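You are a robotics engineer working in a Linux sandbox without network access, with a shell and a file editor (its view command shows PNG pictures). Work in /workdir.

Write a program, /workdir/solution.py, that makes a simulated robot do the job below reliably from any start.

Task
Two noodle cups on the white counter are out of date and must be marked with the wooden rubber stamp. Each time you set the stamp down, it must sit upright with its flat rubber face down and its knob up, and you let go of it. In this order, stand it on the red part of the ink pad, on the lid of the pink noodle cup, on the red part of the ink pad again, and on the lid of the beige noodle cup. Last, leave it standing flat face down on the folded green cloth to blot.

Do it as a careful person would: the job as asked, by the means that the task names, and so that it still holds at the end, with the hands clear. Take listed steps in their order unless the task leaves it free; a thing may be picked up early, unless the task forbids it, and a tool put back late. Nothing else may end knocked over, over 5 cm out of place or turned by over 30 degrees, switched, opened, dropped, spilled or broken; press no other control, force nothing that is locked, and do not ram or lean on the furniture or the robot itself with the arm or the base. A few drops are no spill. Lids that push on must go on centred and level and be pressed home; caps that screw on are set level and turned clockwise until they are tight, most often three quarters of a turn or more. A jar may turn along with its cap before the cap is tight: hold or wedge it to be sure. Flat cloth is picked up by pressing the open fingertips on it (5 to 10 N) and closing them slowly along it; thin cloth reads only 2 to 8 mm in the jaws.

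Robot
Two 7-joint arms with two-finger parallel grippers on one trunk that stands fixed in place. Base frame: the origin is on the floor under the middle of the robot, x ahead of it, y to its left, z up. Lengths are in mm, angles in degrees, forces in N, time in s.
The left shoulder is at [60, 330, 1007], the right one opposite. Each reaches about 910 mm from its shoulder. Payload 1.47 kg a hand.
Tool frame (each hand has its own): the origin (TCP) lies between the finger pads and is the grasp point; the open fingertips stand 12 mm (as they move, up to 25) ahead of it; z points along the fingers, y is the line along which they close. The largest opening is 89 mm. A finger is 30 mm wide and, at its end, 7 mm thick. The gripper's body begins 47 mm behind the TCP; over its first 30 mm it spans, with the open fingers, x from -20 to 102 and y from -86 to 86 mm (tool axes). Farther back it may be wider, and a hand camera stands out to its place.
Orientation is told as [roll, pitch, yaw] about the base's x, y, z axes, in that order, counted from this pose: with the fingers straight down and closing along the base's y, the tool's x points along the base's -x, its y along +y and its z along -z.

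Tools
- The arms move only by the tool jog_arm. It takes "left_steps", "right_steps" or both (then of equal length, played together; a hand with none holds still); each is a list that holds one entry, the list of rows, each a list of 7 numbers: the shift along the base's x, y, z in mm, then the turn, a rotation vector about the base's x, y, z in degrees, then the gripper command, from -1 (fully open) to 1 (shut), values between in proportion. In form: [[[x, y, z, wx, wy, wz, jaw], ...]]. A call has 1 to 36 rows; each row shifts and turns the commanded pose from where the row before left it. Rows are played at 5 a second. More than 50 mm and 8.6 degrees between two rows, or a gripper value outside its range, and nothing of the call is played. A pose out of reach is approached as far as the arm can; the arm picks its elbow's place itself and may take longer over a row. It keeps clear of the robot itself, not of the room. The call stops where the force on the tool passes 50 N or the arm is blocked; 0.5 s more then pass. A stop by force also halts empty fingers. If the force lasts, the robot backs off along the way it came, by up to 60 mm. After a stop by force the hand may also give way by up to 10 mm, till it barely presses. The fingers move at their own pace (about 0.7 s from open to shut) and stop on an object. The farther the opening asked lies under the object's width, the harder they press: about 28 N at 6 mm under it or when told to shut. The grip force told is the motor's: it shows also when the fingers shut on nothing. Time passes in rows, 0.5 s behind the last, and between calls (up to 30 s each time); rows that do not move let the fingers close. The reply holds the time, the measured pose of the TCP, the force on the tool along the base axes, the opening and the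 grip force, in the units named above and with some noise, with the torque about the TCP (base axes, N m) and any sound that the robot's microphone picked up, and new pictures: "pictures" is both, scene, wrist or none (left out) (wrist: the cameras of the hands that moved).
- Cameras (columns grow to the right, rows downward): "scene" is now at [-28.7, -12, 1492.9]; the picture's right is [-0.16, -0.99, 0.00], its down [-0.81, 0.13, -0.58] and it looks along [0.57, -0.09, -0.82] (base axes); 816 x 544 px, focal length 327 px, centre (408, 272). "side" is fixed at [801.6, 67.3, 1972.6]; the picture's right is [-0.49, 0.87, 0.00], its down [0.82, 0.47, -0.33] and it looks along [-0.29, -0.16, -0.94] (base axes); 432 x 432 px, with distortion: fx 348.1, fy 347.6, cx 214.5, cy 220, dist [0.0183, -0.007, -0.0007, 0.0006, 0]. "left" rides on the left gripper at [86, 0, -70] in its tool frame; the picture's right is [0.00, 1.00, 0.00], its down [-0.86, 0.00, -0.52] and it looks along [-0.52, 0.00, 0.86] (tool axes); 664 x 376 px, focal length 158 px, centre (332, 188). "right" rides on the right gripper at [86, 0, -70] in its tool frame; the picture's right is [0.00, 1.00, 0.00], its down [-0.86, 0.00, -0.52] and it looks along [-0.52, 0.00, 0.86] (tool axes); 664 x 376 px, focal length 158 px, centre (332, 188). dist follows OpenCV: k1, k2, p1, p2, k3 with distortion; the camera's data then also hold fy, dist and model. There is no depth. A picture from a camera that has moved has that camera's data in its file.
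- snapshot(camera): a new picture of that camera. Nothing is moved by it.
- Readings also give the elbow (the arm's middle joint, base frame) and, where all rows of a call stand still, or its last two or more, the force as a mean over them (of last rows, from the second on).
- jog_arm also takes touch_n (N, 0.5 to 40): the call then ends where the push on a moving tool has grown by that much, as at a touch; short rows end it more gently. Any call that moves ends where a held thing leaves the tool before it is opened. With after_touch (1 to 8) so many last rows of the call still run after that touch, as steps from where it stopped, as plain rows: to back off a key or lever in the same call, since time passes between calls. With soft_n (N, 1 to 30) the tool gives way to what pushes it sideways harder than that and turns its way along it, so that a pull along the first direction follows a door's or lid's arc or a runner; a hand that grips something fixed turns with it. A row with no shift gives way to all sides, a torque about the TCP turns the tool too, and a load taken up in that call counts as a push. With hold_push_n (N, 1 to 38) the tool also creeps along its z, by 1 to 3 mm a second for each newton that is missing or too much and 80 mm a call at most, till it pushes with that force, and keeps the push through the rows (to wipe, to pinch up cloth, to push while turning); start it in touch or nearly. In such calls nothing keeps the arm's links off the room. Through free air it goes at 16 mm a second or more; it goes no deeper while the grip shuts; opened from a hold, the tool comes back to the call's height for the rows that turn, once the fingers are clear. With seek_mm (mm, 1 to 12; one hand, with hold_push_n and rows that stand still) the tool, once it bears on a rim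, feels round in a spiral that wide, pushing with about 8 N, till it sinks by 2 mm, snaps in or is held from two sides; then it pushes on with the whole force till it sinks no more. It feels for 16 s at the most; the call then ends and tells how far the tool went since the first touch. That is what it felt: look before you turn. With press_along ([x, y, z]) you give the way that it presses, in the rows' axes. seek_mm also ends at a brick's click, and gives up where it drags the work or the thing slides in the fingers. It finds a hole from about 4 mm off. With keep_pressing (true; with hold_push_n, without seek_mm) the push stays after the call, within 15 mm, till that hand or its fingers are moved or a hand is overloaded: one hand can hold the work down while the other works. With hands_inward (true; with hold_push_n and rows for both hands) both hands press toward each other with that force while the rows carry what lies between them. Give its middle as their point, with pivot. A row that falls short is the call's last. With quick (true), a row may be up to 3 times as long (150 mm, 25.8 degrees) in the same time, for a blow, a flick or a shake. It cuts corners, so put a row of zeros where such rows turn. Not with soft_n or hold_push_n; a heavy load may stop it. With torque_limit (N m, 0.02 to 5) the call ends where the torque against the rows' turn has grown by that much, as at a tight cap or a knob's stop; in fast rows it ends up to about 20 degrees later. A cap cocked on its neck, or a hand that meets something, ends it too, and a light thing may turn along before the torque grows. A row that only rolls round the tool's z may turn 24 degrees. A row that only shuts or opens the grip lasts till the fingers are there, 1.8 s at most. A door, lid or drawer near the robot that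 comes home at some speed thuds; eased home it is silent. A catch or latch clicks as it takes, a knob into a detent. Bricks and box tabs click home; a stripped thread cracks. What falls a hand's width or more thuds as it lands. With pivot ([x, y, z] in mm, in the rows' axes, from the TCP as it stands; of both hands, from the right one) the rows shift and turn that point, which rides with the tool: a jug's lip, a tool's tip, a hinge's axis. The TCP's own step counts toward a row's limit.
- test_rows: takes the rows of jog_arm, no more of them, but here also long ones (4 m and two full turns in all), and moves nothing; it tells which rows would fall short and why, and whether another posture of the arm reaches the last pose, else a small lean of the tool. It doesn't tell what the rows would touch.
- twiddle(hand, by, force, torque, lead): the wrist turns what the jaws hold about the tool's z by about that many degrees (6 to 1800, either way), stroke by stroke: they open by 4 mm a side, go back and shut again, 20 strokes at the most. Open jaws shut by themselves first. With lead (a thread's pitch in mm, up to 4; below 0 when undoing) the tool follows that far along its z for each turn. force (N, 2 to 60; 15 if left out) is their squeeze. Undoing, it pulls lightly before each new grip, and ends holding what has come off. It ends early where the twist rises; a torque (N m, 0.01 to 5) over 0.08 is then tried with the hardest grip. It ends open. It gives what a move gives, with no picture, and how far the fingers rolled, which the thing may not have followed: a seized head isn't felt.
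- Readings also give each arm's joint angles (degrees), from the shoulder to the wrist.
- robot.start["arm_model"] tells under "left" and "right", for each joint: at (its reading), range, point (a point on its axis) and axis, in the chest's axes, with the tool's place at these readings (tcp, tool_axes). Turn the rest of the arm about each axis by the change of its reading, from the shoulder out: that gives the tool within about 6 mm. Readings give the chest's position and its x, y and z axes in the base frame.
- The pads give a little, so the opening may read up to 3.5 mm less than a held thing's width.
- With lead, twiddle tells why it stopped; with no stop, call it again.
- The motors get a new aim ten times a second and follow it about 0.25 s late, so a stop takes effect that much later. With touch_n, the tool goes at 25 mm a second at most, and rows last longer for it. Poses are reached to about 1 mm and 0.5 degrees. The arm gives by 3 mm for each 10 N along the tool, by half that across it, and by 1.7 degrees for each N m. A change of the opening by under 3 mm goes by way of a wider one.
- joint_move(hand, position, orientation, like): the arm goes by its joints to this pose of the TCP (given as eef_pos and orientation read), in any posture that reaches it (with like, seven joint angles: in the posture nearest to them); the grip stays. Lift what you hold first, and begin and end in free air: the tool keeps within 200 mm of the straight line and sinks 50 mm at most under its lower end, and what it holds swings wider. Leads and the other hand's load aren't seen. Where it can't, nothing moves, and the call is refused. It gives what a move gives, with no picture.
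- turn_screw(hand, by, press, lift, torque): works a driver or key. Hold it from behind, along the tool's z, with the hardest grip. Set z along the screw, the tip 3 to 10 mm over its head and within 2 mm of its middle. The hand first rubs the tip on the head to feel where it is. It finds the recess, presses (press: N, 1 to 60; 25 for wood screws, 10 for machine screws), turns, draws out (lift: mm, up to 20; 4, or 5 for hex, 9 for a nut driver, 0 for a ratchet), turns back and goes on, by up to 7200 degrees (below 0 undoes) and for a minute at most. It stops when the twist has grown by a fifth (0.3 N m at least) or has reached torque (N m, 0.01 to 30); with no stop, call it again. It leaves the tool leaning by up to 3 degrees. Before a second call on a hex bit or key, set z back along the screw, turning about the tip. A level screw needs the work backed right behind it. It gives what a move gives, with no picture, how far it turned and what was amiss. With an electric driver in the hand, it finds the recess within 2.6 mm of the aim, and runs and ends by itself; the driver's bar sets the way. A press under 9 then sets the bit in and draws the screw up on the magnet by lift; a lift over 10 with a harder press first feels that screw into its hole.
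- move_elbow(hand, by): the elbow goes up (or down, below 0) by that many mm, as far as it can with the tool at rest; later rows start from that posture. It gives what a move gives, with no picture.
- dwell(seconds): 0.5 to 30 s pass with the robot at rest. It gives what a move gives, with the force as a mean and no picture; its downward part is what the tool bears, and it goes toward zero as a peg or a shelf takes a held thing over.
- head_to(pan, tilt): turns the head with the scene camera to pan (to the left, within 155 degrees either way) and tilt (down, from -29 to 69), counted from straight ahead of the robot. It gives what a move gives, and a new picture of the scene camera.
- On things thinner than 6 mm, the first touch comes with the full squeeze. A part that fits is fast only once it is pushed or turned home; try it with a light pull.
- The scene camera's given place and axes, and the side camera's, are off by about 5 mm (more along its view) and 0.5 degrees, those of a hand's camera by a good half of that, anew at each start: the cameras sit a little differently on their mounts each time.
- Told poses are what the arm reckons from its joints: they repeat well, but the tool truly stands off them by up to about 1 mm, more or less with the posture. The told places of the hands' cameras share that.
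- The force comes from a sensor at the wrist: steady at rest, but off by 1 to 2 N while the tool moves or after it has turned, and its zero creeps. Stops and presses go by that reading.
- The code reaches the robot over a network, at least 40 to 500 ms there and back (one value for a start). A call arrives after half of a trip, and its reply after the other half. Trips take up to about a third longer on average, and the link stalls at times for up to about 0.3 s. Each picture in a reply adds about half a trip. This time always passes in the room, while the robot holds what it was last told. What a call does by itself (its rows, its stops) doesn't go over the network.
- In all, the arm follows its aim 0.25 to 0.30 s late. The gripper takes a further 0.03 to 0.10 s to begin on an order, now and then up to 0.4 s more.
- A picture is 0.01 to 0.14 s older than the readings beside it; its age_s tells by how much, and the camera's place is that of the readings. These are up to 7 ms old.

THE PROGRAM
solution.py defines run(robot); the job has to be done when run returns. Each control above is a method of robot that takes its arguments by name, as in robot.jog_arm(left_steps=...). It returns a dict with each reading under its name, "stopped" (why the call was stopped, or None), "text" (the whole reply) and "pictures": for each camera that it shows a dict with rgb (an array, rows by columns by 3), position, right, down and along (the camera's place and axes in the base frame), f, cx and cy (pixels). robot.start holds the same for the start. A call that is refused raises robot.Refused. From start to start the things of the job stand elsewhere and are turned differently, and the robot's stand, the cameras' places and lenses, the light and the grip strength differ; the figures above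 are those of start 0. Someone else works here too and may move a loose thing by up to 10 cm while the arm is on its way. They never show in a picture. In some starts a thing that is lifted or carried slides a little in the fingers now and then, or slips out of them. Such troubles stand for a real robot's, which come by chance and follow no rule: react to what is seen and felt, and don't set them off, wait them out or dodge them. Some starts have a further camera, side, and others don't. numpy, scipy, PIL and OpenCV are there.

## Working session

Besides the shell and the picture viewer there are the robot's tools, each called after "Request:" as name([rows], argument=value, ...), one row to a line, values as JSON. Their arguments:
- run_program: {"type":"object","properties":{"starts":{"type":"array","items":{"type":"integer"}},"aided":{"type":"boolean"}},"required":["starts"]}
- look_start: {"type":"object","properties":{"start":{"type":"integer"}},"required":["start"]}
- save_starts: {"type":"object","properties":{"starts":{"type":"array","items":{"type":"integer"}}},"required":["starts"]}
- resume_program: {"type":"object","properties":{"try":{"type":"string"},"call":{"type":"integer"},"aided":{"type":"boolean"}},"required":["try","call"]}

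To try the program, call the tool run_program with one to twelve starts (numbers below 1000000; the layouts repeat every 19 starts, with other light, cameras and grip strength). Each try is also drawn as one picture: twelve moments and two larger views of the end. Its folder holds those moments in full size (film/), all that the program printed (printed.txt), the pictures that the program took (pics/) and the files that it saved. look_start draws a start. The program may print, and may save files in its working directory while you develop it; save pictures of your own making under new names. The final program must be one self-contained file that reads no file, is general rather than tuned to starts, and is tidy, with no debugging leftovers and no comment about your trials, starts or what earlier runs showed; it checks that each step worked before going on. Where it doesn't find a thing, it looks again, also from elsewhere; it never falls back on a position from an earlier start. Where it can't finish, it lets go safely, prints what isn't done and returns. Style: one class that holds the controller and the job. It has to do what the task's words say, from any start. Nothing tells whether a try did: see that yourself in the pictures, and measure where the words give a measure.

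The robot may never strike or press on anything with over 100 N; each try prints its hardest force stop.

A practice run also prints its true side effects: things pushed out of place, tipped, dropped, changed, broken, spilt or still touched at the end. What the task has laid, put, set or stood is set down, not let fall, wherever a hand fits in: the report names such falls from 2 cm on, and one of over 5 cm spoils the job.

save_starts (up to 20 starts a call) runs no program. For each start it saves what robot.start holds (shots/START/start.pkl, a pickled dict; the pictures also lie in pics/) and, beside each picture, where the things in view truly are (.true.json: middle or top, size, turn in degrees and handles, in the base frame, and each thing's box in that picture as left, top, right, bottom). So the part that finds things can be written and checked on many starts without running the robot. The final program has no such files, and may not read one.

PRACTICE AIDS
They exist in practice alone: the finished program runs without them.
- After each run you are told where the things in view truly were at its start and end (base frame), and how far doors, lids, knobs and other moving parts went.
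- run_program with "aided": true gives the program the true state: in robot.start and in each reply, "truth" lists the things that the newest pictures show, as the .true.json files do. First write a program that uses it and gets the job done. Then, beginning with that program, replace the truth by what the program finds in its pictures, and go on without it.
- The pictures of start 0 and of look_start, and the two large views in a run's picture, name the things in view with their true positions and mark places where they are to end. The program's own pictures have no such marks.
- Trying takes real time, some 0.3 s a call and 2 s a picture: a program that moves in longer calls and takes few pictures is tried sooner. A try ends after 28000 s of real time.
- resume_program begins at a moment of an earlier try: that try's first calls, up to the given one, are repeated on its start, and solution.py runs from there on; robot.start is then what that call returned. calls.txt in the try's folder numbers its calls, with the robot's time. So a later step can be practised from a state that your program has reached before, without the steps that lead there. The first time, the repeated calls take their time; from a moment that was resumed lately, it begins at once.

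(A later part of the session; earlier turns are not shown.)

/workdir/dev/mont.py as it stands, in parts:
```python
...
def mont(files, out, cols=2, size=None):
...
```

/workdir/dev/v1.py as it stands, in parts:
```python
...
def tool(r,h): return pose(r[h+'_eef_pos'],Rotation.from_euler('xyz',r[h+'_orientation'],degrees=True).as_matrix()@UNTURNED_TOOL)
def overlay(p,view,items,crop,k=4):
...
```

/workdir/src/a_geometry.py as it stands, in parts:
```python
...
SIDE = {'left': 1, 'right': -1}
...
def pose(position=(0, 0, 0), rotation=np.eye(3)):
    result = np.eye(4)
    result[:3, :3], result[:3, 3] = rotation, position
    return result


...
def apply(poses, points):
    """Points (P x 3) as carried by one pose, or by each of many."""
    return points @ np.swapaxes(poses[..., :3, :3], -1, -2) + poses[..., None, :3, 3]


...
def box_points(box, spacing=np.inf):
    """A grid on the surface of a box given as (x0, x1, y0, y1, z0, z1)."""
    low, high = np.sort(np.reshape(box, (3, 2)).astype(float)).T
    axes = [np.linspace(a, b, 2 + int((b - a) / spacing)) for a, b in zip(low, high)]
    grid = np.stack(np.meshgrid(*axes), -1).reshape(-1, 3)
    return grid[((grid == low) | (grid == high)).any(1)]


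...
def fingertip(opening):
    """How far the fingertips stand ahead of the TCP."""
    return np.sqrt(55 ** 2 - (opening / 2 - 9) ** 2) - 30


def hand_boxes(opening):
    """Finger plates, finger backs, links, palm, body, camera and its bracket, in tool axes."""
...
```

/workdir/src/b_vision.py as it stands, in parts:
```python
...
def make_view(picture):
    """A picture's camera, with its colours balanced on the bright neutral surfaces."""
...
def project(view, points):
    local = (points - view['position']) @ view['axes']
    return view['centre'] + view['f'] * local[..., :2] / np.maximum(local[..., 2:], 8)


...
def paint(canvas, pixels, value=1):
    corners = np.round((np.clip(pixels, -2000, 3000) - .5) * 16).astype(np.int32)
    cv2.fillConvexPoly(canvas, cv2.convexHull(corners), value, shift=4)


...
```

```bash
cd /workdir && cat src/a_geometry.py src/b_vision.py
```

```text
"""Mark two noodle cups with a rubber stamp, inking it before each, then blot it on the cloth.

Things are found by fitting their outlines to colour maps of the pictures. For each step a
grip is chosen that the arm can use both where the stamp is and where it has to go; where no
arm reaches both, the stamp is passed from hand to hand in the air. Poses are 4 x 4 matrices
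in the base frame, in mm; angles are in degrees.
"""
import cv2
import numpy as np
from scipy.optimize import minimize
from scipy.spatial.transform import Rotation

STEPS = ('ink pad', 'pink cup', 'ink pad', 'beige cup', 'cloth')
CUPS = ('pink cup', 'beige cup')
COUNTER, LID = 800., 912.
TOP = {'ink pad': 814., 'pink cup': LID, 'beige cup': LID, 'cloth': 820.}
WORK_AREA = np.array([[400., -760.], [960., 560.]])

SIDE = {'left': 1, 'right': -1}
OTHER = {'left': 'right', 'right': 'left'}
SHOULDER = {hand: np.array([60., 330. * side, 1007.]) for hand, side in SIDE.items()}
REST_POSTURE = [0, -30, 0, 120, 0, 70, 0]
WRIST_BEHIND_TCP, WRIST_OFFSET, ARM_LENGTH = 247., 76., 640.
FULL_OPENING = 89.
UNTURNED_TOOL = np.diag([-1., 1., -1.])
UP = np.array([0., 0., 1.])

# The stamp's frame: origin in the middle of the rubber face, x along the block, z to the knob.
KNOB = np.array([0., 0., 61.])
BLOCK = np.array([0., 0., 10.5])
MIDDLE = np.array([0., 0., 33.])
KNOB_WIDTH, BLOCK_LENGTH = 32., 62.


# ---------------------------------------------------------------- geometry

def pose(position=(0, 0, 0), rotation=np.eye(3)):
    result = np.eye(4)
    result[:3, :3], result[:3, 3] = rotation, position
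    return result


def turn(x=0., y=0., z=0.):
    return Rotation.from_rotvec([x, y, z], degrees=True).as_matrix()


def aim(heading, tilt):
    """Tool axes with the fingers tilted from straight down toward heading, camera on top."""
    return turn(z=heading) @ turn(y=-tilt) @ np.diag([1., -1., -1.])


def shifted(poses, by):
    result = np.array(poses)
    result[..., :3, 3] += by
    return result


def apply(poses, points):
    """Points (P x 3) as carried by one pose, or by each of many."""
    return points @ np.swapaxes(poses[..., :3, :3], -1, -2) + poses[..., None, :3, 3]


def step_between(a, b):
    """Shift and rotation vector that lead from pose a to pose b."""
    spin = Rotation.from_matrix(b[:3, :3] @ a[:3, :3].T).as_rotvec(degrees=True)
    return np.r_[b[:3, 3] - a[:3, 3], spin]


def apart(a, b):
    step = step_between(a, b)
    return np.linalg.norm(step[:3]), np.linalg.norm(step[3:])


def unit(vectors):
    return vectors / (np.linalg.norm(vectors, axis=-1, keepdims=True) + 1e-9)


def angle(a, b):
    return np.degrees(np.arccos(np.clip((unit(a) * unit(b)).sum(-1), -1, 1)))


def yaw_of(poses):
    return np.degrees(np.arctan2(poses[..., 1, 0], poses[..., 0, 0]))


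def box_points(box, spacing=np.inf):
    """A grid on the surface of a box given as (x0, x1, y0, y1, z0, z1)."""
    low, high = np.sort(np.reshape(box, (3, 2)).astype(float)).T
    axes = [np.linspace(a, b, 2 + int((b - a) / spacing)) for a, b in zip(low, high)]
    grid = np.stack(np.meshgrid(*axes), -1).reshape(-1, 3)
    return grid[((grid == low) | (grid == high)).any(1)]


def box_distance(points, box):
    low, high = np.sort(np.reshape(box, (3, 2))).T
    return np.linalg.norm(points - np.clip(points, low, high), axis=-1)


def lathe(*profile, sides=20):
    """Points of a round body given by (radius, height) pairs."""
    a = np.linspace(0, 2 * np.pi, sides, endpoint=False)
    return np.vstack([np.c_[r * np.cos(a), r * np.sin(a), np.full(sides, z)] for r, z in profile])


def fingertip(opening):
    """How far the fingertips stand ahead of the TCP."""
    return np.sqrt(55 ** 2 - (opening / 2 - 9) ** 2) - 30


def hand_boxes(opening):
    """Finger plates, finger backs, links, palm, body, camera and its bracket, in tool axes."""
    y, tip = opening / 2, fingertip(opening)
    finger = [(-15, 15, y, y + 7, tip - 38, tip),
              (-10, 10, y + 2, y + 14, tip - 55, tip - 14),
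              (-16, 16, y - 4, y + 26, tip - 66, tip - 44),
              (-16, 16, 10, y + 42, -85, tip - 60)]
    both = [(x0, x1, s * y0, s * y1, z0, z1) for x0, x1, y0, y1, z0, z1 in finger for s in (1, -1)]
    return both + [(-23, 23, -48, 48, -78, -46), (-42, 42, -48, 48, -150, -78),
                   (70, 110, -20, 20, -100, -54), (40, 95, -9, 9, -140, -95)]


def hand_points(opening):
    boxes = hand_boxes(opening)
    return np.vstack([box_points(b, 13) for b in boxes[:4]] + [box_points(b, 28) for b in boxes[4:]])


# Outlines are unions of convex parts. A thing to stand on has its origin on its top.
CUP_SHAPE = [lathe((66, 0), (47, COUNTER - LID), sides=32)]
SHAPES = {
    'ink pad': [box_points((-50, 50, -31, 31, 0, 0))],
    'pink cup': CUP_SHAPE,
    'beige cup': CUP_SHAPE,
    'cloth': [box_points((-79, 79, -79, 79, -16, -2))],
    'stamp': [np.vstack([box_points((-31, 31, -14.5, 14.5, 4, 16.5)),
                         box_points((-29.5, 29.5, -16, 16, 4, 16.5)),
                         box_points((-29, 29, -14, 14, 3, 18))]),
              lathe((8.5, 18), (7.7, 37), sides=10),
              lathe((7.7, 37), (15.3, 56), (16, 62), (14, 70), (8, 75.5), (.5, 78))],
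    'fingers': [box_points(b) for b in hand_boxes(FULL_OPENING)[:2]],
}
# The stamp's paper label and its rubber face, each clockwise as seen from outside.
NOT_WOOD = [np.array([[-26, 16, 6], [26, 16, 6], [26, 16, 15], [-26, 16, 15.]]),
            np.array([[-29, -14, 1], [29, -14, 1], [29, 14, 1], [-29, 14, 1.]])]
STAMP_POINTS = np.vstack([box_points((-31, 31, -16, 16, 0, 18), 20),
                          lathe((16, 61), (8, 77), sides=8)])


# ---------------------------------------------------------------- vision

# Hue and saturation after white balance: first what a thing surely is, then what it may be
# (print on the cups, red light thrown back on the wood).
COLOURS = {
    'stamp': ((19, 36, .33, .70), (8, 38, .30, .75)),
    'ink pad': ((-6, 10, .38, .92), (-8, 12, .22, .95)),
    'pink cup': ((-30, -2, .14, .46), (-30, 48, .085, .80)),
    'beige cup': ((27, 47, .13, .37), (5, 50, .085, .80)),
    'cloth': ((100, 140, .19, .60), (90, 150, .15, .70)),
}


def make_view(picture):
    """A picture's camera, with its colours balanced on the bright neutral surfaces."""
    rgb = picture['rgb']
    if picture.get('dist') is not None:
        lens = np.array([[picture['f'], 0, picture['cx']],
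                         [0, picture.get('fy', picture['f']), picture['cy']], [0, 0, 1]])
        rgb = cv2.undistort(rgb, lens, np.array(picture['dist'], float))
    rgb = cv2.GaussianBlur(rgb.astype(np.float32) + 1, (0, 0), .6)
    some = rgb[::4, ::4].reshape(-1, 3)
    neutral = some[(some.max(1) < 250) & (some.min(1) > 50) & (some.max(1) < 1.3 * some.min(1))]
    if len(neutral) < 100:
        neutral = some
    white = np.median(neutral[neutral.sum(1) >= np.median(neutral.sum(1))], axis=0)
    hue, saturation, value = cv2.split(cv2.cvtColor(rgb / white, cv2.COLOR_RGB2HSV))
    return {'position': np.array(picture['position'], float),
            'axes': np.column_stack([picture['right'], picture['down'], picture['along']]),
            'f': picture['f'], 'centre': np.array([picture['cx'], picture['cy']]),
            'hue': (hue + 60) % 360 - 60, 'saturation': saturation, 'value': value,
            'covered': np.zeros(value.shape, np.uint8), 'maps': {}}


def colour_map(view, name):
    """Per pixel: 1 for the thing's colour, -1 for another, 0 where it tells nothing."""
    def within(hue_low, hue_high, low, high):
        hue, saturation = view['hue'], view['saturation']
        return np.clip(np.minimum(np.minimum(hue - hue_low, hue_high - hue) / 2,
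                                  np.minimum(saturation - low, high - saturation) / .035), -1, 1)

    if name not in view['maps']:
        sure, possible = COLOURS[name]
        weight = np.maximum(within(*sure), np.minimum(within(*possible), 0))
        weight[view['value'] < .13] = 0
        covered = view['covered'] > 0
        weight[covered] = np.maximum(weight[covered], 0)
        view['maps'][name] = weight
    return view['maps'][name]


def project(view, points):
    local = (points - view['position']) @ view['axes']
    return view['centre'] + view['f'] * local[..., :2] / np.maximum(local[..., 2:], 8)


def at_height(view, pixel, z):
    """The point at height z that shows at this pixel."""
    ray = view['axes'] @ np.r_[(pixel - view['centre']) / view['f'], 1]
    return view['position'] + ray * (z - view['position'][2]) / min(ray[2], -1e-3)


def paint(canvas, pixels, value=1):
    corners = np.round((np.clip(pixels, -2000, 3000) - .5) * 16).astype(np.int32)
    cv2.fillConvexPoly(canvas, cv2.convexHull(corners), value, shift=4)


def cover(view, parts, place):
    """Marks the pixels that these convex parts may hide."""
    mask = np.zeros_like(view['covered'])
    for points in parts:
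        paint(mask, project(view, apply(place, points)))
    view['covered'] |= cv2.dilate(mask, np.ones((5, 5), np.uint8))
    view['maps'] = {}


def window_on(view, name, place):
    """An enlarged cut of the colour map round the thing; pixels off the picture tell nothing."""
    pixels = project(view, apply(place, np.vstack(SHAPES[name])))
    low, high = pixels.min(0), pixels.max(0)
    size = np.clip((high - low).max(), 8, 600)
    corner, scale = (low + high) / 2 - .85 * size, 200 / (1.7 * size)
    shift = (.5 - corner) * scale - .5
    warp = np.array([[scale, 0, shift[0]], [0, scale, shift[1]]])
    return {'view': view, 'corner': corner, 'scale': scale,
            'weight': cv2.warpAffine(colour_map(view, name), warp, (200, 200)),
            'open': cv2.warpAffine(1 - view['covered'], warp, (200, 200))}


def outline(window, name, place):
    """The mask of the thing's own colour in a window, if it stood at this place."""
    def pixels(points):
        return (project(window['view'], apply(place, points)) - window['corner']) * window['scale']

    mask = np.zeros((200, 200), np.uint8)
    paint(mask, pixels(SHAPES[name][0]))
    for patch in map(pixels, NOT_WOOD if name == 'stamp' else ()):
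        if cv2.contourArea(patch.astype(np.float32), oriented=True) > 0:
            paint(mask, patch, 0)
    for part in SHAPES[name][1:]:
        paint(mask, pixels(part))
    return mask


def match(view, name, place):
    """How well the picture agrees with the thing at this place (0 to 1), and the share in view."""
    window = window_on(view, name, place)
    inside = outline(window, name, place)
    around = cv2.dilate(inside, np.ones((25, 25), np.uint8)) - inside
    weight = window['weight']
    right, wrong = np.maximum(weight, 0), np.maximum(-weight, 0)
    shown = (inside * window['open']).sum()
    hits = (right * inside).sum()
    misses = (wrong * inside).sum() + (right * around).sum()
    return hits / max(hits + misses, .5 * shown, 1), shown / max(inside.sum(), 1)


def fit(views, name, guess, leeway, axes=np.eye(3), rounds=2):
    """Moves the thing till its outline fits the pictures.

    leeway holds the likely errors of the guess along and about the given axes, 0 for none.
    """
    free = np.flatnonzero(leeway)
    windows = [window_on(view, name, guess) for view in views]
    area = sum(float(outline(w, name, guess).sum()) for w in windows) + 1
    pivot = apply(guess, KNOB[None])[0] if name == 'stamp' else guess[:3, 3]

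    def moved(x):
        step = np.zeros(6)
        step[free] = x * np.asarray(leeway)[free]
        spin = turn(*axes @ step[3:])
        return pose(pivot + axes @ step[:3] - spin @ pivot, spin) @ guess

    def misfit(x):
        place = moved(x)
        gain = sum(np.vdot(w['weight'], outline(w, name, place)) for w in windows)
        return .003 * x @ x - gain / area

    x = np.zeros(len(free))
    for size in (1., -.5, .3)[:rounds]:
        simplex = x + np.vstack([np.zeros(len(x)), size * np.eye(len(x))])
        x = minimize(misfit, x, method='Nelder-Mead', options={
            'initial_simplex': simplex, 'xatol': .03, 'fatol': 1e-3, 'maxfev': 70 * len(x)}).x
    return moved(x)


def blobs(view, name, height, area):
    """Middle pixels of the patches of the thing's colour that suit its place and its area."""
    mask = (cv2.GaussianBlur(colour_map(view, name), (0, 0), 1.2) > .15).astype(np.uint8)
    mask = cv2.morphologyEx(mask, cv2.MORPH_CLOSE, np.ones((5, 5), np.uint8))
    _, _, stats, middles = cv2.connectedComponentsWithStats(mask)
    found = []
    for count, pixel in zip(stats[1:, cv2.CC_STAT_AREA], middles[1:] + .5):
        point = at_height(view, pixel, height)
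        depth = (point - view['position']) @ view['axes'][:, 2]
        share = count * (depth / view['f']) ** 2 / area
        if (WORK_AREA[0] < point[:2]).all() and (point[:2] < WORK_AREA[1]).all() and .15 < share < 4:
            found.append(pixel)
    return found


def refit(view, name, guess, spread=6):
    spin = 0 if name in CUPS else 1.5 * spread
    return fit([view], name, guess, (spread, spread, 0, 0, 0, spin))


def search(view, name):
    """The best match for a pad, cup or cloth anywhere in a picture, as (agreement, pose)."""
    middle = TOP[name] - (35 if name in CUPS else 0)
    area = np.prod(np.ptp(SHAPES[name][0], axis=0)[:2])
    found = [(0, None)]
    for pixel in blobs(view, name, middle, area):
        point = np.r_[at_height(view, pixel, middle)[:2], TOP[name]]
        guesses = [pose(point, turn(z=yaw)) for yaw in range(0, 1 if name in CUPS else 180, 15)]
        guess = max(guesses, key=lambda place: match(view, name, place)[0])
        place = refit(view, name, refit(view, name, guess, 15))
        agreement, shown = match(view, name, place)
        if shown > .3:
            found.append((agreement, place))
    return max(found, key=lambda pair: pair[0])


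def resting_poses(point, floor):
    """The stamp with its middle over a point: standing, on a long side, or on a block's end."""
    for lean in (turn(), turn(x=90), turn(x=-90), turn(y=108), turn(y=-108)):
        for yaw in range(0, 360, 20):
            rotation = turn(z=yaw) @ lean
            lowest = (STAMP_POINTS @ rotation.T)[:, 2].min()
            yield pose(np.r_[point[:2] - (rotation @ MIDDLE)[:2], floor - lowest], rotation)


def search_stamp(view, floors):
    """Likely poses of the stamp in a picture, best first, as (agreement, pose).

    floors holds (height, test) pairs: the test tells whether a point is on that surface.
    """
    found = []
    for floor, is_on in floors:
        for pixel in blobs(view, 'stamp', floor + 25, 2200):
            if not is_on(at_height(view, pixel, floor + 25)):
                continue
            guesses = []
            for place in resting_poses(np.zeros(3), floor):
                height = apply(place, MIDDLE[None])[0, 2]
                guesses.append(shifted(place, np.r_[at_height(view, pixel, height)[:2], 0]))
            guesses.sort(key=lambda place: -match(view, 'stamp', place)[0])
            standing = [place for place in guesses if place[2, 2] > .9]
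            lying = [place for place in guesses if place[2, 2] <= .9]
            for guess in standing[:2] + lying[:3]:
                place = fit([view], 'stamp', guess, (6, 6, 0, 0, 0, 15), rounds=1)
                found.append((match(view, 'stamp', place)[0], place))
    return sorted(found, key=lambda pair: -pair[0])
```

```bash
cd /workdir && cat dev/base.py dev/p3.py dev/data.py dev/v1.py dev/t2.py dev/mont.py
```

```text
import numpy as np, pickle
from scipy.spatial.transform import Rotation as Rot
R0 = np.diag([-1., 1., -1.])
def pose(r, h):
    return np.array(r[h+'_eef_pos'], float), Rot.from_euler('xyz', r[h+'_orientation'], degrees=True).as_matrix() @ R0
def frame(heading, tilt):
    h, t = np.radians([heading, tilt])
    f = np.array([np.cos(h), np.sin(h), 0]); up = np.array([0, 0, 1.])
    z = f*np.sin(t) - up*np.cos(t); x = f*np.cos(t) + up*np.sin(t)
    return np.column_stack([x, np.cross(z, x), z])
def euler(R): return Rot.from_matrix(R @ R0).as_euler('xyz', degrees=True)
class B:
    def __init__(s, robot):
        s.robot = robot; s.r = robot.start; s.jaw = {'left': -1, 'right': -1}; s.log = []
        s.truth = {}
        s.note(s.r)
    def note(s, r, tag=''):
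        if 'left_eef_pos' in r: s.r = r
        for t in r.get('truth', []) or []:
            s.truth[t['name']] = t
        if r.get('pictures'): s.log.append((tag, {k: v for k, v in r.items()}))
        return r
    def rows(s, h, p, R, step=45., turn=8.):
        p0, Ra = pose(s.r, h)
        w = Rot.from_matrix(R @ Ra.T).as_rotvec(degrees=True)
        n = int(max(1, np.ceil(np.linalg.norm(p-p0)/step), np.ceil(np.linalg.norm(w)/turn)))
        return [[*map(float, (p-p0)/n), *map(float, w/n), s.jaw[h]] for _ in range(n)]
    def go(s, h, p, R, step=45., turn=8., tag='', **kw):
        rows = s.rows(h, np.array(p, float), R, step, turn)
        while len(rows) > 36:
            s.note(s.robot.jog_arm(**{h+'_steps': [rows[:36]]})); rows = rows[36:]
        r = s.note(s.robot.jog_arm(**{h+'_steps': [rows]}, **kw), tag)
        q, Q = pose(r, h)
        print(tag, h, 't', r['time_s'], 'err', np.round(q-p, 1), round(Rot.from_matrix(Q@R.T).magnitude()*57.3, 1), 'stop', r['stopped'], 'F', r[h+'_wrist_force'], 'w', r[h+'_gripper_width'], r[h+'_joint angles'])
        return r
    def grip(s, h, j, tag='', **kw):
        s.jaw[h] = j
        r = s.note(s.robot.jog_arm(**{h+'_steps': [[[0,0,0,0,0,0,j]]]}, **kw), tag)
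        print('grip', j, r[h+'_gripper_width'], r[h+'_finger_force'], r[h+'_wrist_force'])
        return r
    def save(s): pickle.dump(s.log, open('log.pkl', 'wb'))
SH = {'left': np.array([60, 330, 1007.]), 'right': np.array([60, -330, 1007.])}
def wrist(h, p, R):
    z = R[:, 2]; W = p - 247*z
    d = SH[h]-W; d -= z*(d@z)
    return W, W + 76*d/np.linalg.norm(d)
def reach(h, p, R): return np.linalg.norm(wrist(h, p, R)[1]-SH[h])
def radial(h, p): return np.degrees(np.arctan2(p[1]-SH[h][1], p[0]-SH[h][0]))
def wrap(a, m=360): return (a+m/2) % m - m/2
def clear(h, p, R, w, cups):
    S = [(x, s*(w/2+4), z, 8) for x in (-8, 8) for z in (15, 0, -15) for s in (-1, 1)]
    S += [(0, s*(w/2+22), z, 20) for z in (-35, -62) for s in (-1, 1)]
    S += [(0, 0, -75, 30), (0, 0, -100, 42), (0, 0, -140, 45), (0, 0, -190, 48), (86, 0, -66, 22), (60, 0, -100, 15)]
    S = np.array(S, float); X = p + S[:, :3]@R.T; r = S[:, 3]
    W, J = wrist(h, p, R)
    X = np.vstack([X, W, J, J+(SH[h]-J)*.15+[0,0,10]]); r = np.r_[r, 55, 60, 55]
    d = (X[:, 2]-r-800).min()
    for c in cups:
        a = np.linalg.norm(X[:, :2]-c[:2], axis=1)-68; b = X[:, 2]-912
        d = min(d, (np.hypot(np.maximum(a, 0), np.maximum(b, 0))+np.minimum(np.maximum(a, b), 0)-r).min())
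    return d
def run(robot):
    import sys; sys.stdout = open('out.txt', 'w', buffering=1)
    b = B(robot)
    def S(tag):
        t = b.truth['rubber stamp']; k = np.array(t['handles'][0])
        s = ''
        for h in ('left', 'right'):
            p, R = pose(b.r, h)
            if np.linalg.norm(k-p) < 60: s = f'inhand {np.round((k-p)@R,1)}'
        print('   stamp', tag, t['handles'][0], t['yaw'], t['tilt'], s); return k, t['yaw'], t['tilt']
    def target(n):
        t = b.truth[n]
        if n == 'ink pad':
            if 'top' in t: return np.array(t['top']), t['yaw']
            a = np.radians(t['yaw'])
            return np.array(t['centre'])+[36*np.sin(a), -36*np.cos(a), 6], t['yaw']
        return np.array([*t['centre'][:2], t['foot_top_z'][1]]), None
    PARK = {'left': [380, 480, 1130], 'right': [380, -480, 1130]}
    for h in PARK:
        b.note(robot.joint_move(hand=h, position=PARK[h], orientation=list(euler(frame(0, 30))), like=[0,-30,0,120,0,70,0]))
    b.note(robot.head_to(pan=0, tilt=45), 'scene')
    print({k: (v.get('centre', v.get('top')), v.get('yaw')) for k, v in b.truth.items()})
    last = 'right'
    steps = ['ink pad', 'prawn noodle cup', 'ink pad', 'mushroom noodle cup', 'folded cleaning cloth']
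    i = 0; tries = 0
    while i < 5 and tries < 9:
        tries += 1
        name = steps[i]
        k, yaw, tilt = S('plan '+name)
        if tilt > 20: 
            b.go(last, pose(b.r, last)[0]+[-40,0,30], pose(b.r, last)[1], tag='fallen', pictures='both')
            break
        cups = [target(n)[0] for n in steps[1:4:2]]
        def plan(T, ty):
            best = None
            for h in ('right', 'left'):
                q = T+[0, 0, 61]
                for t in range(0, 56, 5):
                    for a in np.arange(-75, 76, 15):
                        h1 = radial(h, k)+a; R1 = frame(h1, t)
                        if max(reach(h, k, R1), reach(h, np.r_[k[:2], 1010], R1)) > 638 or clear(h, k, R1, 80, cups) < 8: continue
                        rq = radial(h, q)
                        ds = [0, 20, -20] if ty is None else [wrap(h1+ty-yaw-rq, 180)+e for e in (0, 10, -10)]
                        for j, d in enumerate(ds):
                            R2 = frame(rq+d, t)
                            if max(reach(h, q, R2), reach(h, np.r_[q[:2], 1010], R2)) > 638 or clear(h, q, R2, 80, cups) < 8: continue
                            c = ((t-25)/15)**2+(a/40)**2+(d/40)**2+(j > 0)*.7+(h != last)*2
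                            if best is None or c < best[0]: best = (c, h, t, h1, rq+d)
            return best
        T, ty = target(name); pl = plan(T, ty); relay = False
        if pl is None:
            relay = True
            x0 = b.truth['folded cleaning cloth']['centre'][0]
            pad = np.array(b.truth['ink pad'].get('centre', b.truth['ink pad'].get('top')))
            for x, y in [(min(st0[0], x0), st0[1]+d) for d in (0, 50, 100, 150, -50)]:
                T = np.array([x, y, 800.]); pl = plan(T, None)
                if pl and np.linalg.norm(T[:2]-pad[:2]) > 120 and y > -40: break
        if i == 0: st0 = k
        print('PLAN', name, pl, 'relay' if relay else '')
        if pl is None: break
        _, h, t, h1, h2 = pl
        if h != last:
            b.go(last, PARK[last], frame(0, 30)); last = h
        R1, R2 = frame(h1, t), frame(h2, t)
        b.grip(h, -.8)
        if np.linalg.norm(pose(b.r, h)[0][:2]-k[:2]) > 30: b.go(h, np.r_[k[:2], max(1010, k[2]+60)], R1, tag='over', pictures='wrist')
        b.go(h, k+[0, 0, 60], R1, tag='pre', pictures='wrist')
        k2, _, _ = S('pre')
        if np.linalg.norm(k2-k) > 3:
            b.note(robot.dwell(seconds=2)); b.note(robot.snapshot(camera=h), 'moved'); b.go(h, np.r_[k[:2], 1030], R1); continue
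        b.go(h, k, R1, tag='at', pictures='wrist')
        k2, _, _ = S('at')
        if np.linalg.norm(k2-k) > 3:
            b.go(h, np.r_[k[:2], 1030], R1, tag='moved', pictures='wrist'); continue
        b.grip(h, 1, tag='shut', pictures='wrist'); S('shut')
        r = b.go(h, np.r_[k[:2], 1010], R1, tag='lift', pictures='wrist'); S('lift')
        if r[h+'_gripper_width'] > 20:
            r = b.go(h, np.r_[T[:2]-70*np.array([np.cos(np.radians(h2)), np.sin(np.radians(h2))]), 1010], R2, tag='look', pictures='wrist'); S('look')
        if r[h+'_gripper_width'] > 20:
            if not relay: T, ty = target(name)
            r = b.go(h, np.r_[T[:2], 1010], R2, tag='above')
        if r[h+'_gripper_width'] > 20:
            r = b.go(h, T+[0, 0, 61+15], R2, tag='low', pictures='wrist'); S('low')
        if r[h+'_gripper_width'] < 20:
            print('LOST', r['text']); b.note(robot.dwell(seconds=2)); b.grip(h, -1, tag='lost', pictures='both')
            b.go(h, np.r_[pose(b.r, h)[0][:2], 1030], pose(b.r, h)[1], tag='lost', pictures='wrist')
            continue
        r = b.go(h, T+[0, 0, 61-8], R2, step=1.5, touch_n=3, tag='touch', pictures='wrist'); S('touch')
        b.grip(h, -.8)
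        b.go(h, T+[0, 0, 121], R2, tag='free', pictures='wrist'); S('free')
        if not relay: i += 1
    b.go(last, PARK[last], frame(0, 30), tag='end', pictures='scene')
    print({k: (v.get('centre', v.get('top')), v.get('yaw')) for k, v in b.truth.items()})
    b.save()
import pickle, glob, numpy as np
def records(pat='runs/00[56]_*'):
    for d in sorted(glob.glob(pat)):
        try: L=pickle.load(open(d+'/log.pkl','rb'))
        except FileNotFoundError: continue
        T={}
        for i,(tag,r) in enumerate(L):
            for t in r.get('truth') or []:
                if t['name']=='ink pad' and 'top' not in t:
                    a=np.radians(t['yaw']); t=dict(t,top=list(np.array(t['centre'])+[36*np.sin(a),-36*np.cos(a),6]))
                T[t['name']]=t
            for c,p in r['pictures'].items():
                yield d,i,tag,c,p,r,dict(T)
import sys,time; sys.path.insert(0,'dev')
exec(open('src/a_geometry.py').read()+open('src/b_vision.py').read())
from data import *; from mont import mont
NAMES={'ink pad':'ink pad','pink cup':'prawn noodle cup','beige cup':'mushroom noodle cup','cloth':'folded cleaning cloth'}
def true_pose(T,n):
    if n=='stamp':
        t=T['rubber stamp']; k=np.array(t['handles'][0]); z=unit(k-np.array(t['centre'])) if t['tilt']>1 else UP
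        if t['tilt']>1:
            h=unit(z[:2]); a=np.radians(t['tilt']); z=np.r_[h*np.sin(a),np.cos(a)]
        x=turn(z=t['yaw'])[:,0]; x=unit(x-z*(x@z)); return pose(k-61*z,np.column_stack([x,np.cross(z,x),z]))
    t=T[NAMES[n]]; c=t.get('top',t.get('centre')); return pose([c[0],c[1],TOP[n]],turn(z=t['yaw']))
def tool(r,h): return pose(r[h+'_eef_pos'],Rotation.from_euler('xyz',r[h+'_orientation'],degrees=True).as_matrix()@UNTURNED_TOOL)
def overlay(p,view,items,crop,k=4):
    u0,v0,w,h=crop
    im=cv2.resize(np.ascontiguousarray(p['rgb'][v0:v0+h,u0:u0+w,::-1]),None,fx=k,fy=k,interpolation=cv2.INTER_CUBIC)
    for parts,place,col in items:
        for pts in parts:
            uv=(project(view,apply(place,pts))-[u0,v0])*k
            cv2.polylines(im,[cv2.convexHull(np.clip(uv,-5000,5000).astype(np.int32))],True,col,1)
    return im
exec(open('dev/v1.py').read())
ims=[]
R=list(records('runs/005_start5'))
for tag,j in (('over',0),('at',0),('look',0)):
    d,i,tag,c,p,r,T=[x for x in R if x[2]==tag][j]
    v=make_view(p)
    it=[([box_points(b) for b in hand_boxes(r[c+'_gripper_width'])[:9]],tool(r,c),(0,255,255))]
    it+=[(SHAPES[n],true_pose(T,n),(255,0,0)) for n in list(NAMES)+['stamp']]
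    ims.append(overlay(p,v,it,(132,0,400,376),2))
R=list(records('runs/007_start1'))
for x in [x for x in R if x[2]=='tat' and x[3] in('scene',)]:
    d,i,tag,c,p,r,T=x; v=make_view(p)
    it=[([box_points(b) for b in hand_boxes(r[h+'_gripper_width'])],tool(r,h),(0,255,255)) for h in SIDE]
    ims.append(overlay(p,v,it,(330,120,160,150),5))
mont(ims,'my/a.png',2)
import sys, cv2, numpy as np
def mont(files, out, cols=2, size=None):
    ims=[cv2.imread(f) if isinstance(f,str) else f for f in files]
    W=max(i.shape[1] for i in ims); H=max(i.shape[0] for i in ims)
    res=[]
    for f,i in zip(files,ims):
        c=np.zeros((H,W,3),np.uint8); c[:i.shape[0],:i.shape[1]]=i
        if isinstance(f,str): cv2.putText(c,f.split('/')[-1][:-4],(5,H-8),0,.6,(0,255,255),2)
        res.append(c)
    while len(res)%cols: res.append(res[0]*0)
    m=np.vstack([np.hstack(res[k:k+cols]) for k in range(0,len(res),cols)])
    if size: m=cv2.resize(m,None,fx=size,fy=size,interpolation=cv2.INTER_AREA if size<1 else cv2.INTER_CUBIC)
    cv2.imwrite(out,m)
if __name__=='__main__':
    mont(sys.argv[3:], sys.argv[1], int(sys.argv[2]))
```

```bash
cd /workdir && cat > dev/t3.py <<'EOF'
exec(open('dev/v1.py').read())
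ims=[]
for s in (0,3,5,8,11,14):
    st=pickle.load(open(f'shots/{s}/start.pkl','rb'))
    for h in ('right',):
        p=st['pictures'][h]; v=make_view(p)
        it=[([box_points(b) for b in hand_boxes(89)[:4]],tool(st,h),(0,255,255))]
        ims.append(overlay(p,v,it,(132,150,400,226),2))
        loc=np.linalg.inv(tool(st,h))@pose(v['position'],v['axes'])
        print(s,h,p['f'],p['cx'],p['cy'],p['rgb'].shape,np.round(loc[:3,3],1),np.round(loc[:3,2],3),[k for k in p if k not in('rgb',)])
mont(ims,'my/a.png',2)
EOF
python3 dev/t3.py
```

```text
0 right 158.0 332.0 188.0 (376, 664, 3) [ 85.7  -0.4 -70. ] [-0.517  0.     0.856] ['position', 'right', 'down', 'along', 'f', 'cx', 'cy', 'age_s']
3 right 158.0 332.0 188.0 (376, 664, 3) [ 86.5  -1.  -70.4] [-0.518  0.001  0.856] ['position', 'right', 'down', 'along', 'f', 'cx', 'cy', 'age_s']
5 right 158.0 332.0 188.0 (376, 664, 3) [ 87.    0.2 -70.3] [-0.516 -0.     0.857] ['position', 'right', 'down', 'along', 'f', 'cx', 'cy', 'age_s']
8 right 158.0 332.0 188.0 (376, 664, 3) [ 86.2  -0.6 -69.8] [-0.518 -0.002  0.855] ['position', 'right', 'down', 'along', 'f', 'cx', 'cy', 'age_s']
11 right 158.0 332.0 188.0 (376, 664, 3) [ 85.4   0.7 -70.1] [-0.518 -0.     0.856] ['position', 'right', 'down', 'along', 'f', 'cx', 'cy', 'age_s']
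14 right 158.0 332.0 188.0 (376, 664, 3) [ 86.4   1.1 -70. ] [-0.517  0.     0.856] ['position', 'right', 'down', 'along', 'f', 'cx', 'cy', 'age_s']
```

View /workdir/my/a.png

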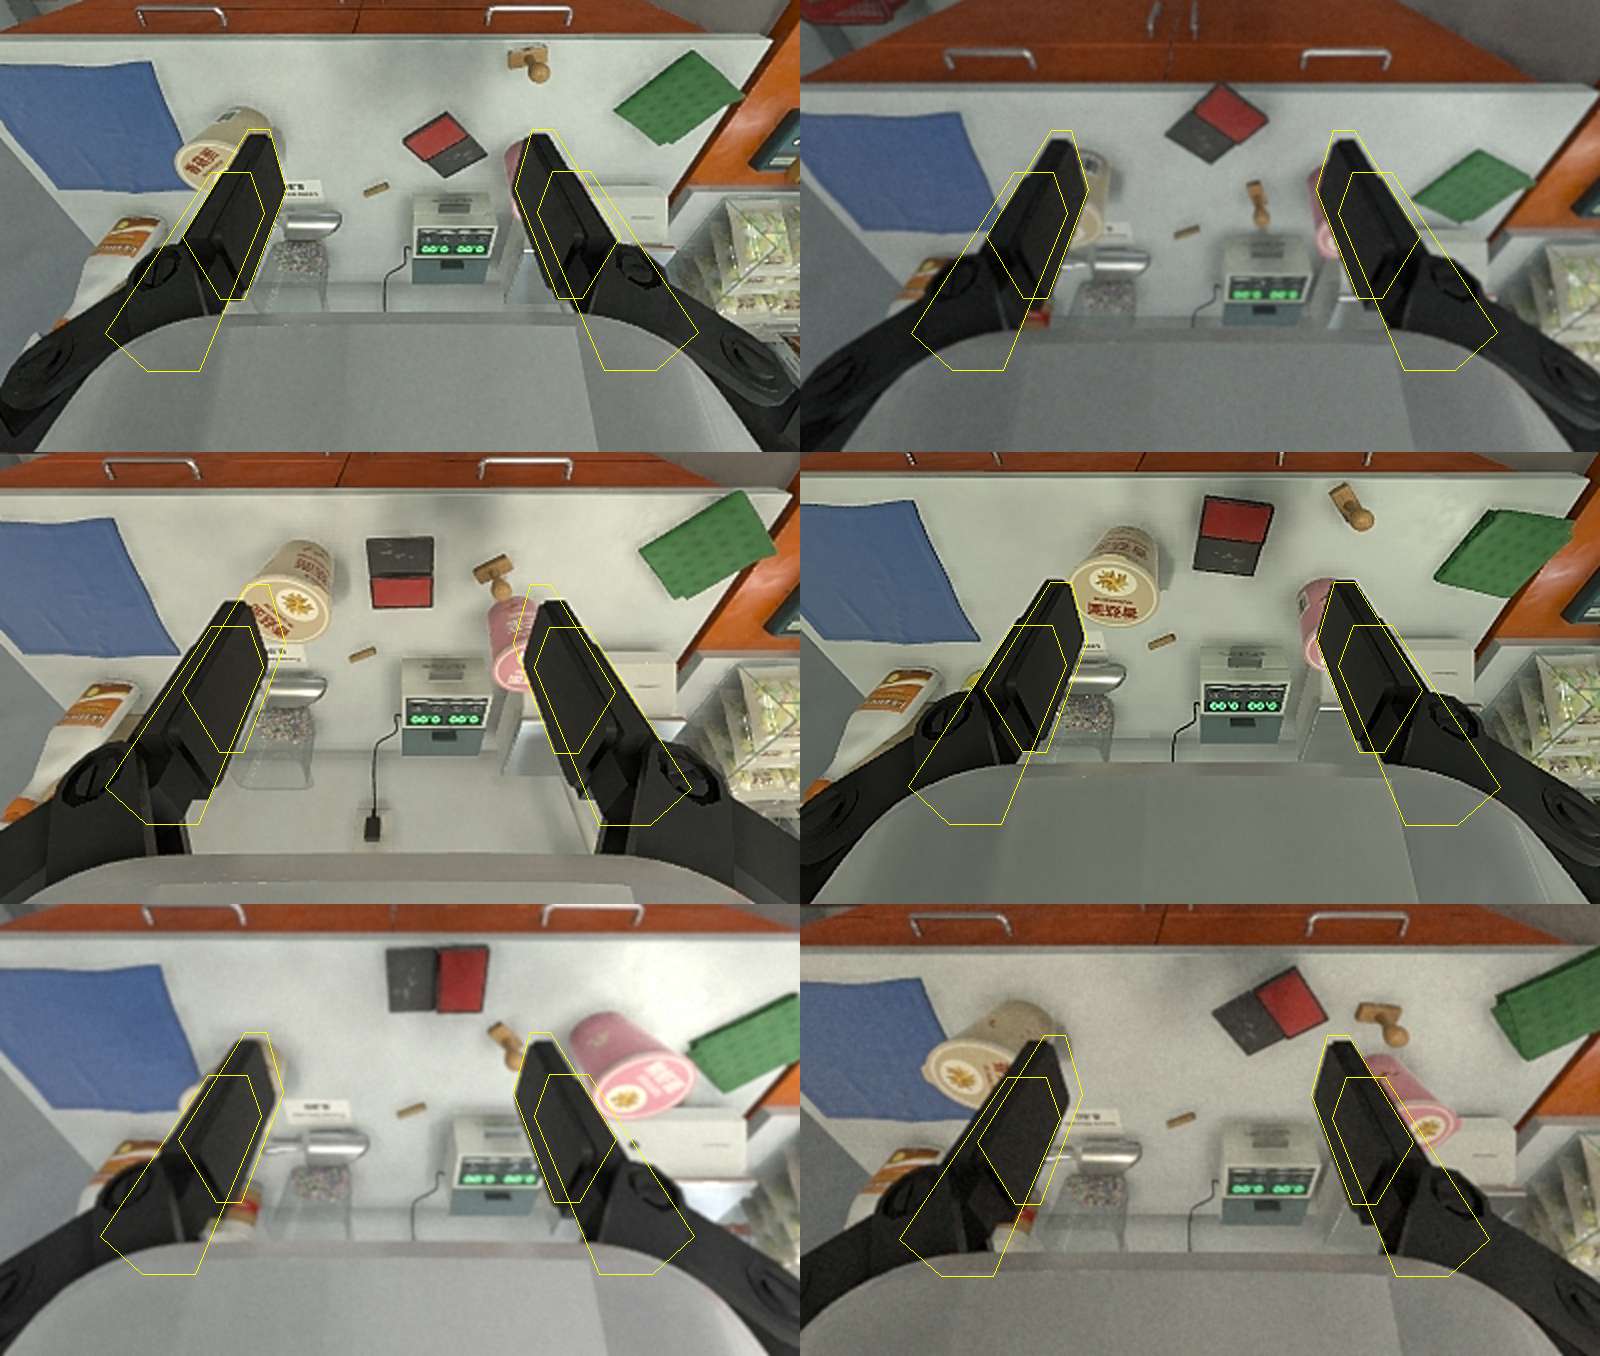

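```bash
cd /workdir && cat > dev/t4.py <<'EOF'
exec(open('dev/v1.py').read())
def finger_parts(tipd=0,wd=15,th=7,back=14,bz=14):
    y,tip=44.5,fingertip(89)+tipd
    f=[(-wd,wd,y,y+th,tip-38,tip),(-10,10,y+2,y+back,tip-55,tip-bz)]
    return [box_points((a,b,s*c,s*d,e,g)) for a,b,c,d,e,g in f for s in(1,-1)]
def camera_offset(view,tl,grey,parts,ret=False):
    px=np.vstack([project(view,apply(tl,p)) for p in parts[:2]])
    corner=np.floor(px.min(0)-[25,18]).astype(int); size=np.ceil(np.ptp(px,axis=0)*[1,.62]+[50,18]).astype(int)
    g=grey[corner[1]:corner[1]+size[1],corner[0]:corner[0]+size[0]]
    dark=np.percentile(g,6)
    level=(dark+np.maximum(cv2.dilate(g,np.ones((9,9),np.uint8)),2.5*dark))/2
    w=cv2.resize(np.clip((level-g)/(.6*(level-dark)),-1,1).astype(np.float32),None,fx=3,fy=3)
    def mask(x):
        m=np.zeros(w.shape,np.uint8)
        for p in parts: paint(m,(project(view,apply(tl,p-x))-corner)*3)
        return m
    area=mask(np.zeros(3)).sum()
    def cost(x): return -np.vdot(w,mask(x))/area+1e-4*x@x
    x=np.zeros(3)
    for size in (3,-1.5):
        r=minimize(cost,x,method='Nelder-Mead',options={'initial_simplex':x+np.vstack([np.zeros(3),size*np.eye(3)]),'xatol':.05,'fatol':1e-4}); x=r.x
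    if ret: return x,r.fun,w,mask(x)
    return x,r.fun
def grey(p): return cv2.GaussianBlur(p['rgb'].astype(np.float32).max(2),(0,0),.5)
if __name__=='__main__':
    X=[];ims=[]
    for s in range(19):
        st=pickle.load(open(f'shots/{s}/start.pkl','rb'))
        for h in SIDE:
            p=st['pictures'][h]; v=make_view(p); t=time.time()
            x,c,w,m=camera_offset(v,tool(st,h),grey(p),finger_parts(),True); X.append(x)
            print(s,h,np.round(x,1),round(c,2),round(time.time()-t,2),end=' | ')
            if s<6:
                im=cv2.cvtColor(((1-w)*127).astype(np.uint8),cv2.COLOR_GRAY2BGR); cs,_=cv2.findContours(m,0,1); cv2.drawContours(im,cs,-1,(0,0,255),1); ims.append(im)
        print()
    print(np.mean(X,0),np.std(X,0)); mont(ims,'my/a.png',2)
EOF
python3 dev/t4.py
```

```text
0 left [-2.3 -0.4  2.1] -0.91 0.05 | 0 right [ 4.4  0.9 -2. ] -0.78 0.05 | 
1 left [-4.7  3.1  3.6] -0.99 0.04 | 1 right [ 2.   2.1 -0.6] -0.84 0.04 | 
2 left [ 1.6 -3.   2.1] -0.79 0.04 | 2 right [0.2 0.8 0.5] -0.84 0.04 | 
3 left [-1.7 -0.3 -1.6] -0.98 0.08 | 3 right [ 3.  -0.   1.5] -0.74 0.1 | 
4 left [-1.1 -1.9  2.8] -0.87 0.06 | 4 right [-0.8 -5.3  4.1] -0.8 0.06 | 
5 left [-1.1 -1.4  1.9] -0.9 0.1 | 5 right [-3.2  1.3 11.2] -0.74 0.07 | 
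6 left [ 3.6 -0.4 -1.6] -0.8 0.09 | 6 right [ 6.7  2.  -3.5] -0.72 0.06 | 
7 left [-4.5 -0.8  4.1] -0.96 0.05 | 7 right [ 3.3  0.1 -2.8] -0.81 0.05 | 
8 left [-1.4  1.1  2.1] -0.89 0.05 | 8 right [-0.1  0.7 -0.6] -0.91 0.03 | 
9 left [ 1.2  0.6 -2.6] -0.85 0.03 | 9 right [-0.3 -4.5 -2.5] -0.92 0.04 | 
10 left [ 0.8 -1.3  3.3] -0.79 0.04 | 10 right [ 1.5 -1.2  3.4] -0.75 0.06 | 
11 left [ 1.7 -2.9  5.6] -0.69 0.05 | 11 right [0.7 1.2 3.5] -0.76 0.04 | 
12 left [ 4.7 -2.3 -2.7] -0.75 0.04 | 12 right [-2.5 -2.   4.1] -0.89 0.04 | 
13 left [1.5 2.3 5. ] -0.71 0.03 | 13 right [-1.5 -0.6  9.3] -0.72 0.04 | 
14 left [-2.3  0.4  2.7] -0.91 0.04 | 14 right [-2.2  2.1  5.4] -0.83 0.03 | 
15 left [ 0.2  0.  -1.2] -0.89 0.04 | 15 right [-0.4  2.6 -1.5] -0.91 0.05 | 
16 left [1.8 3.4 4.3] -0.73 0.04 | 16 right [4.7 3.1 3.8] -0.65 0.04 | 
17 left [ 1.8  2.2 -2.5] -0.83 0.04 | 17 right [ 4.9 -2.  -0.8] -0.72 0.04 | 
18 left [ 2.3 -0.4  5.6] -0.69 0.12 | 18 right [ 2.9 -0.3  0.1] -0.75 0.06 | 
[ 0.66675378 -0.02887094  1.72893132] [2.66502399 2.03591933 3.41062395]
```

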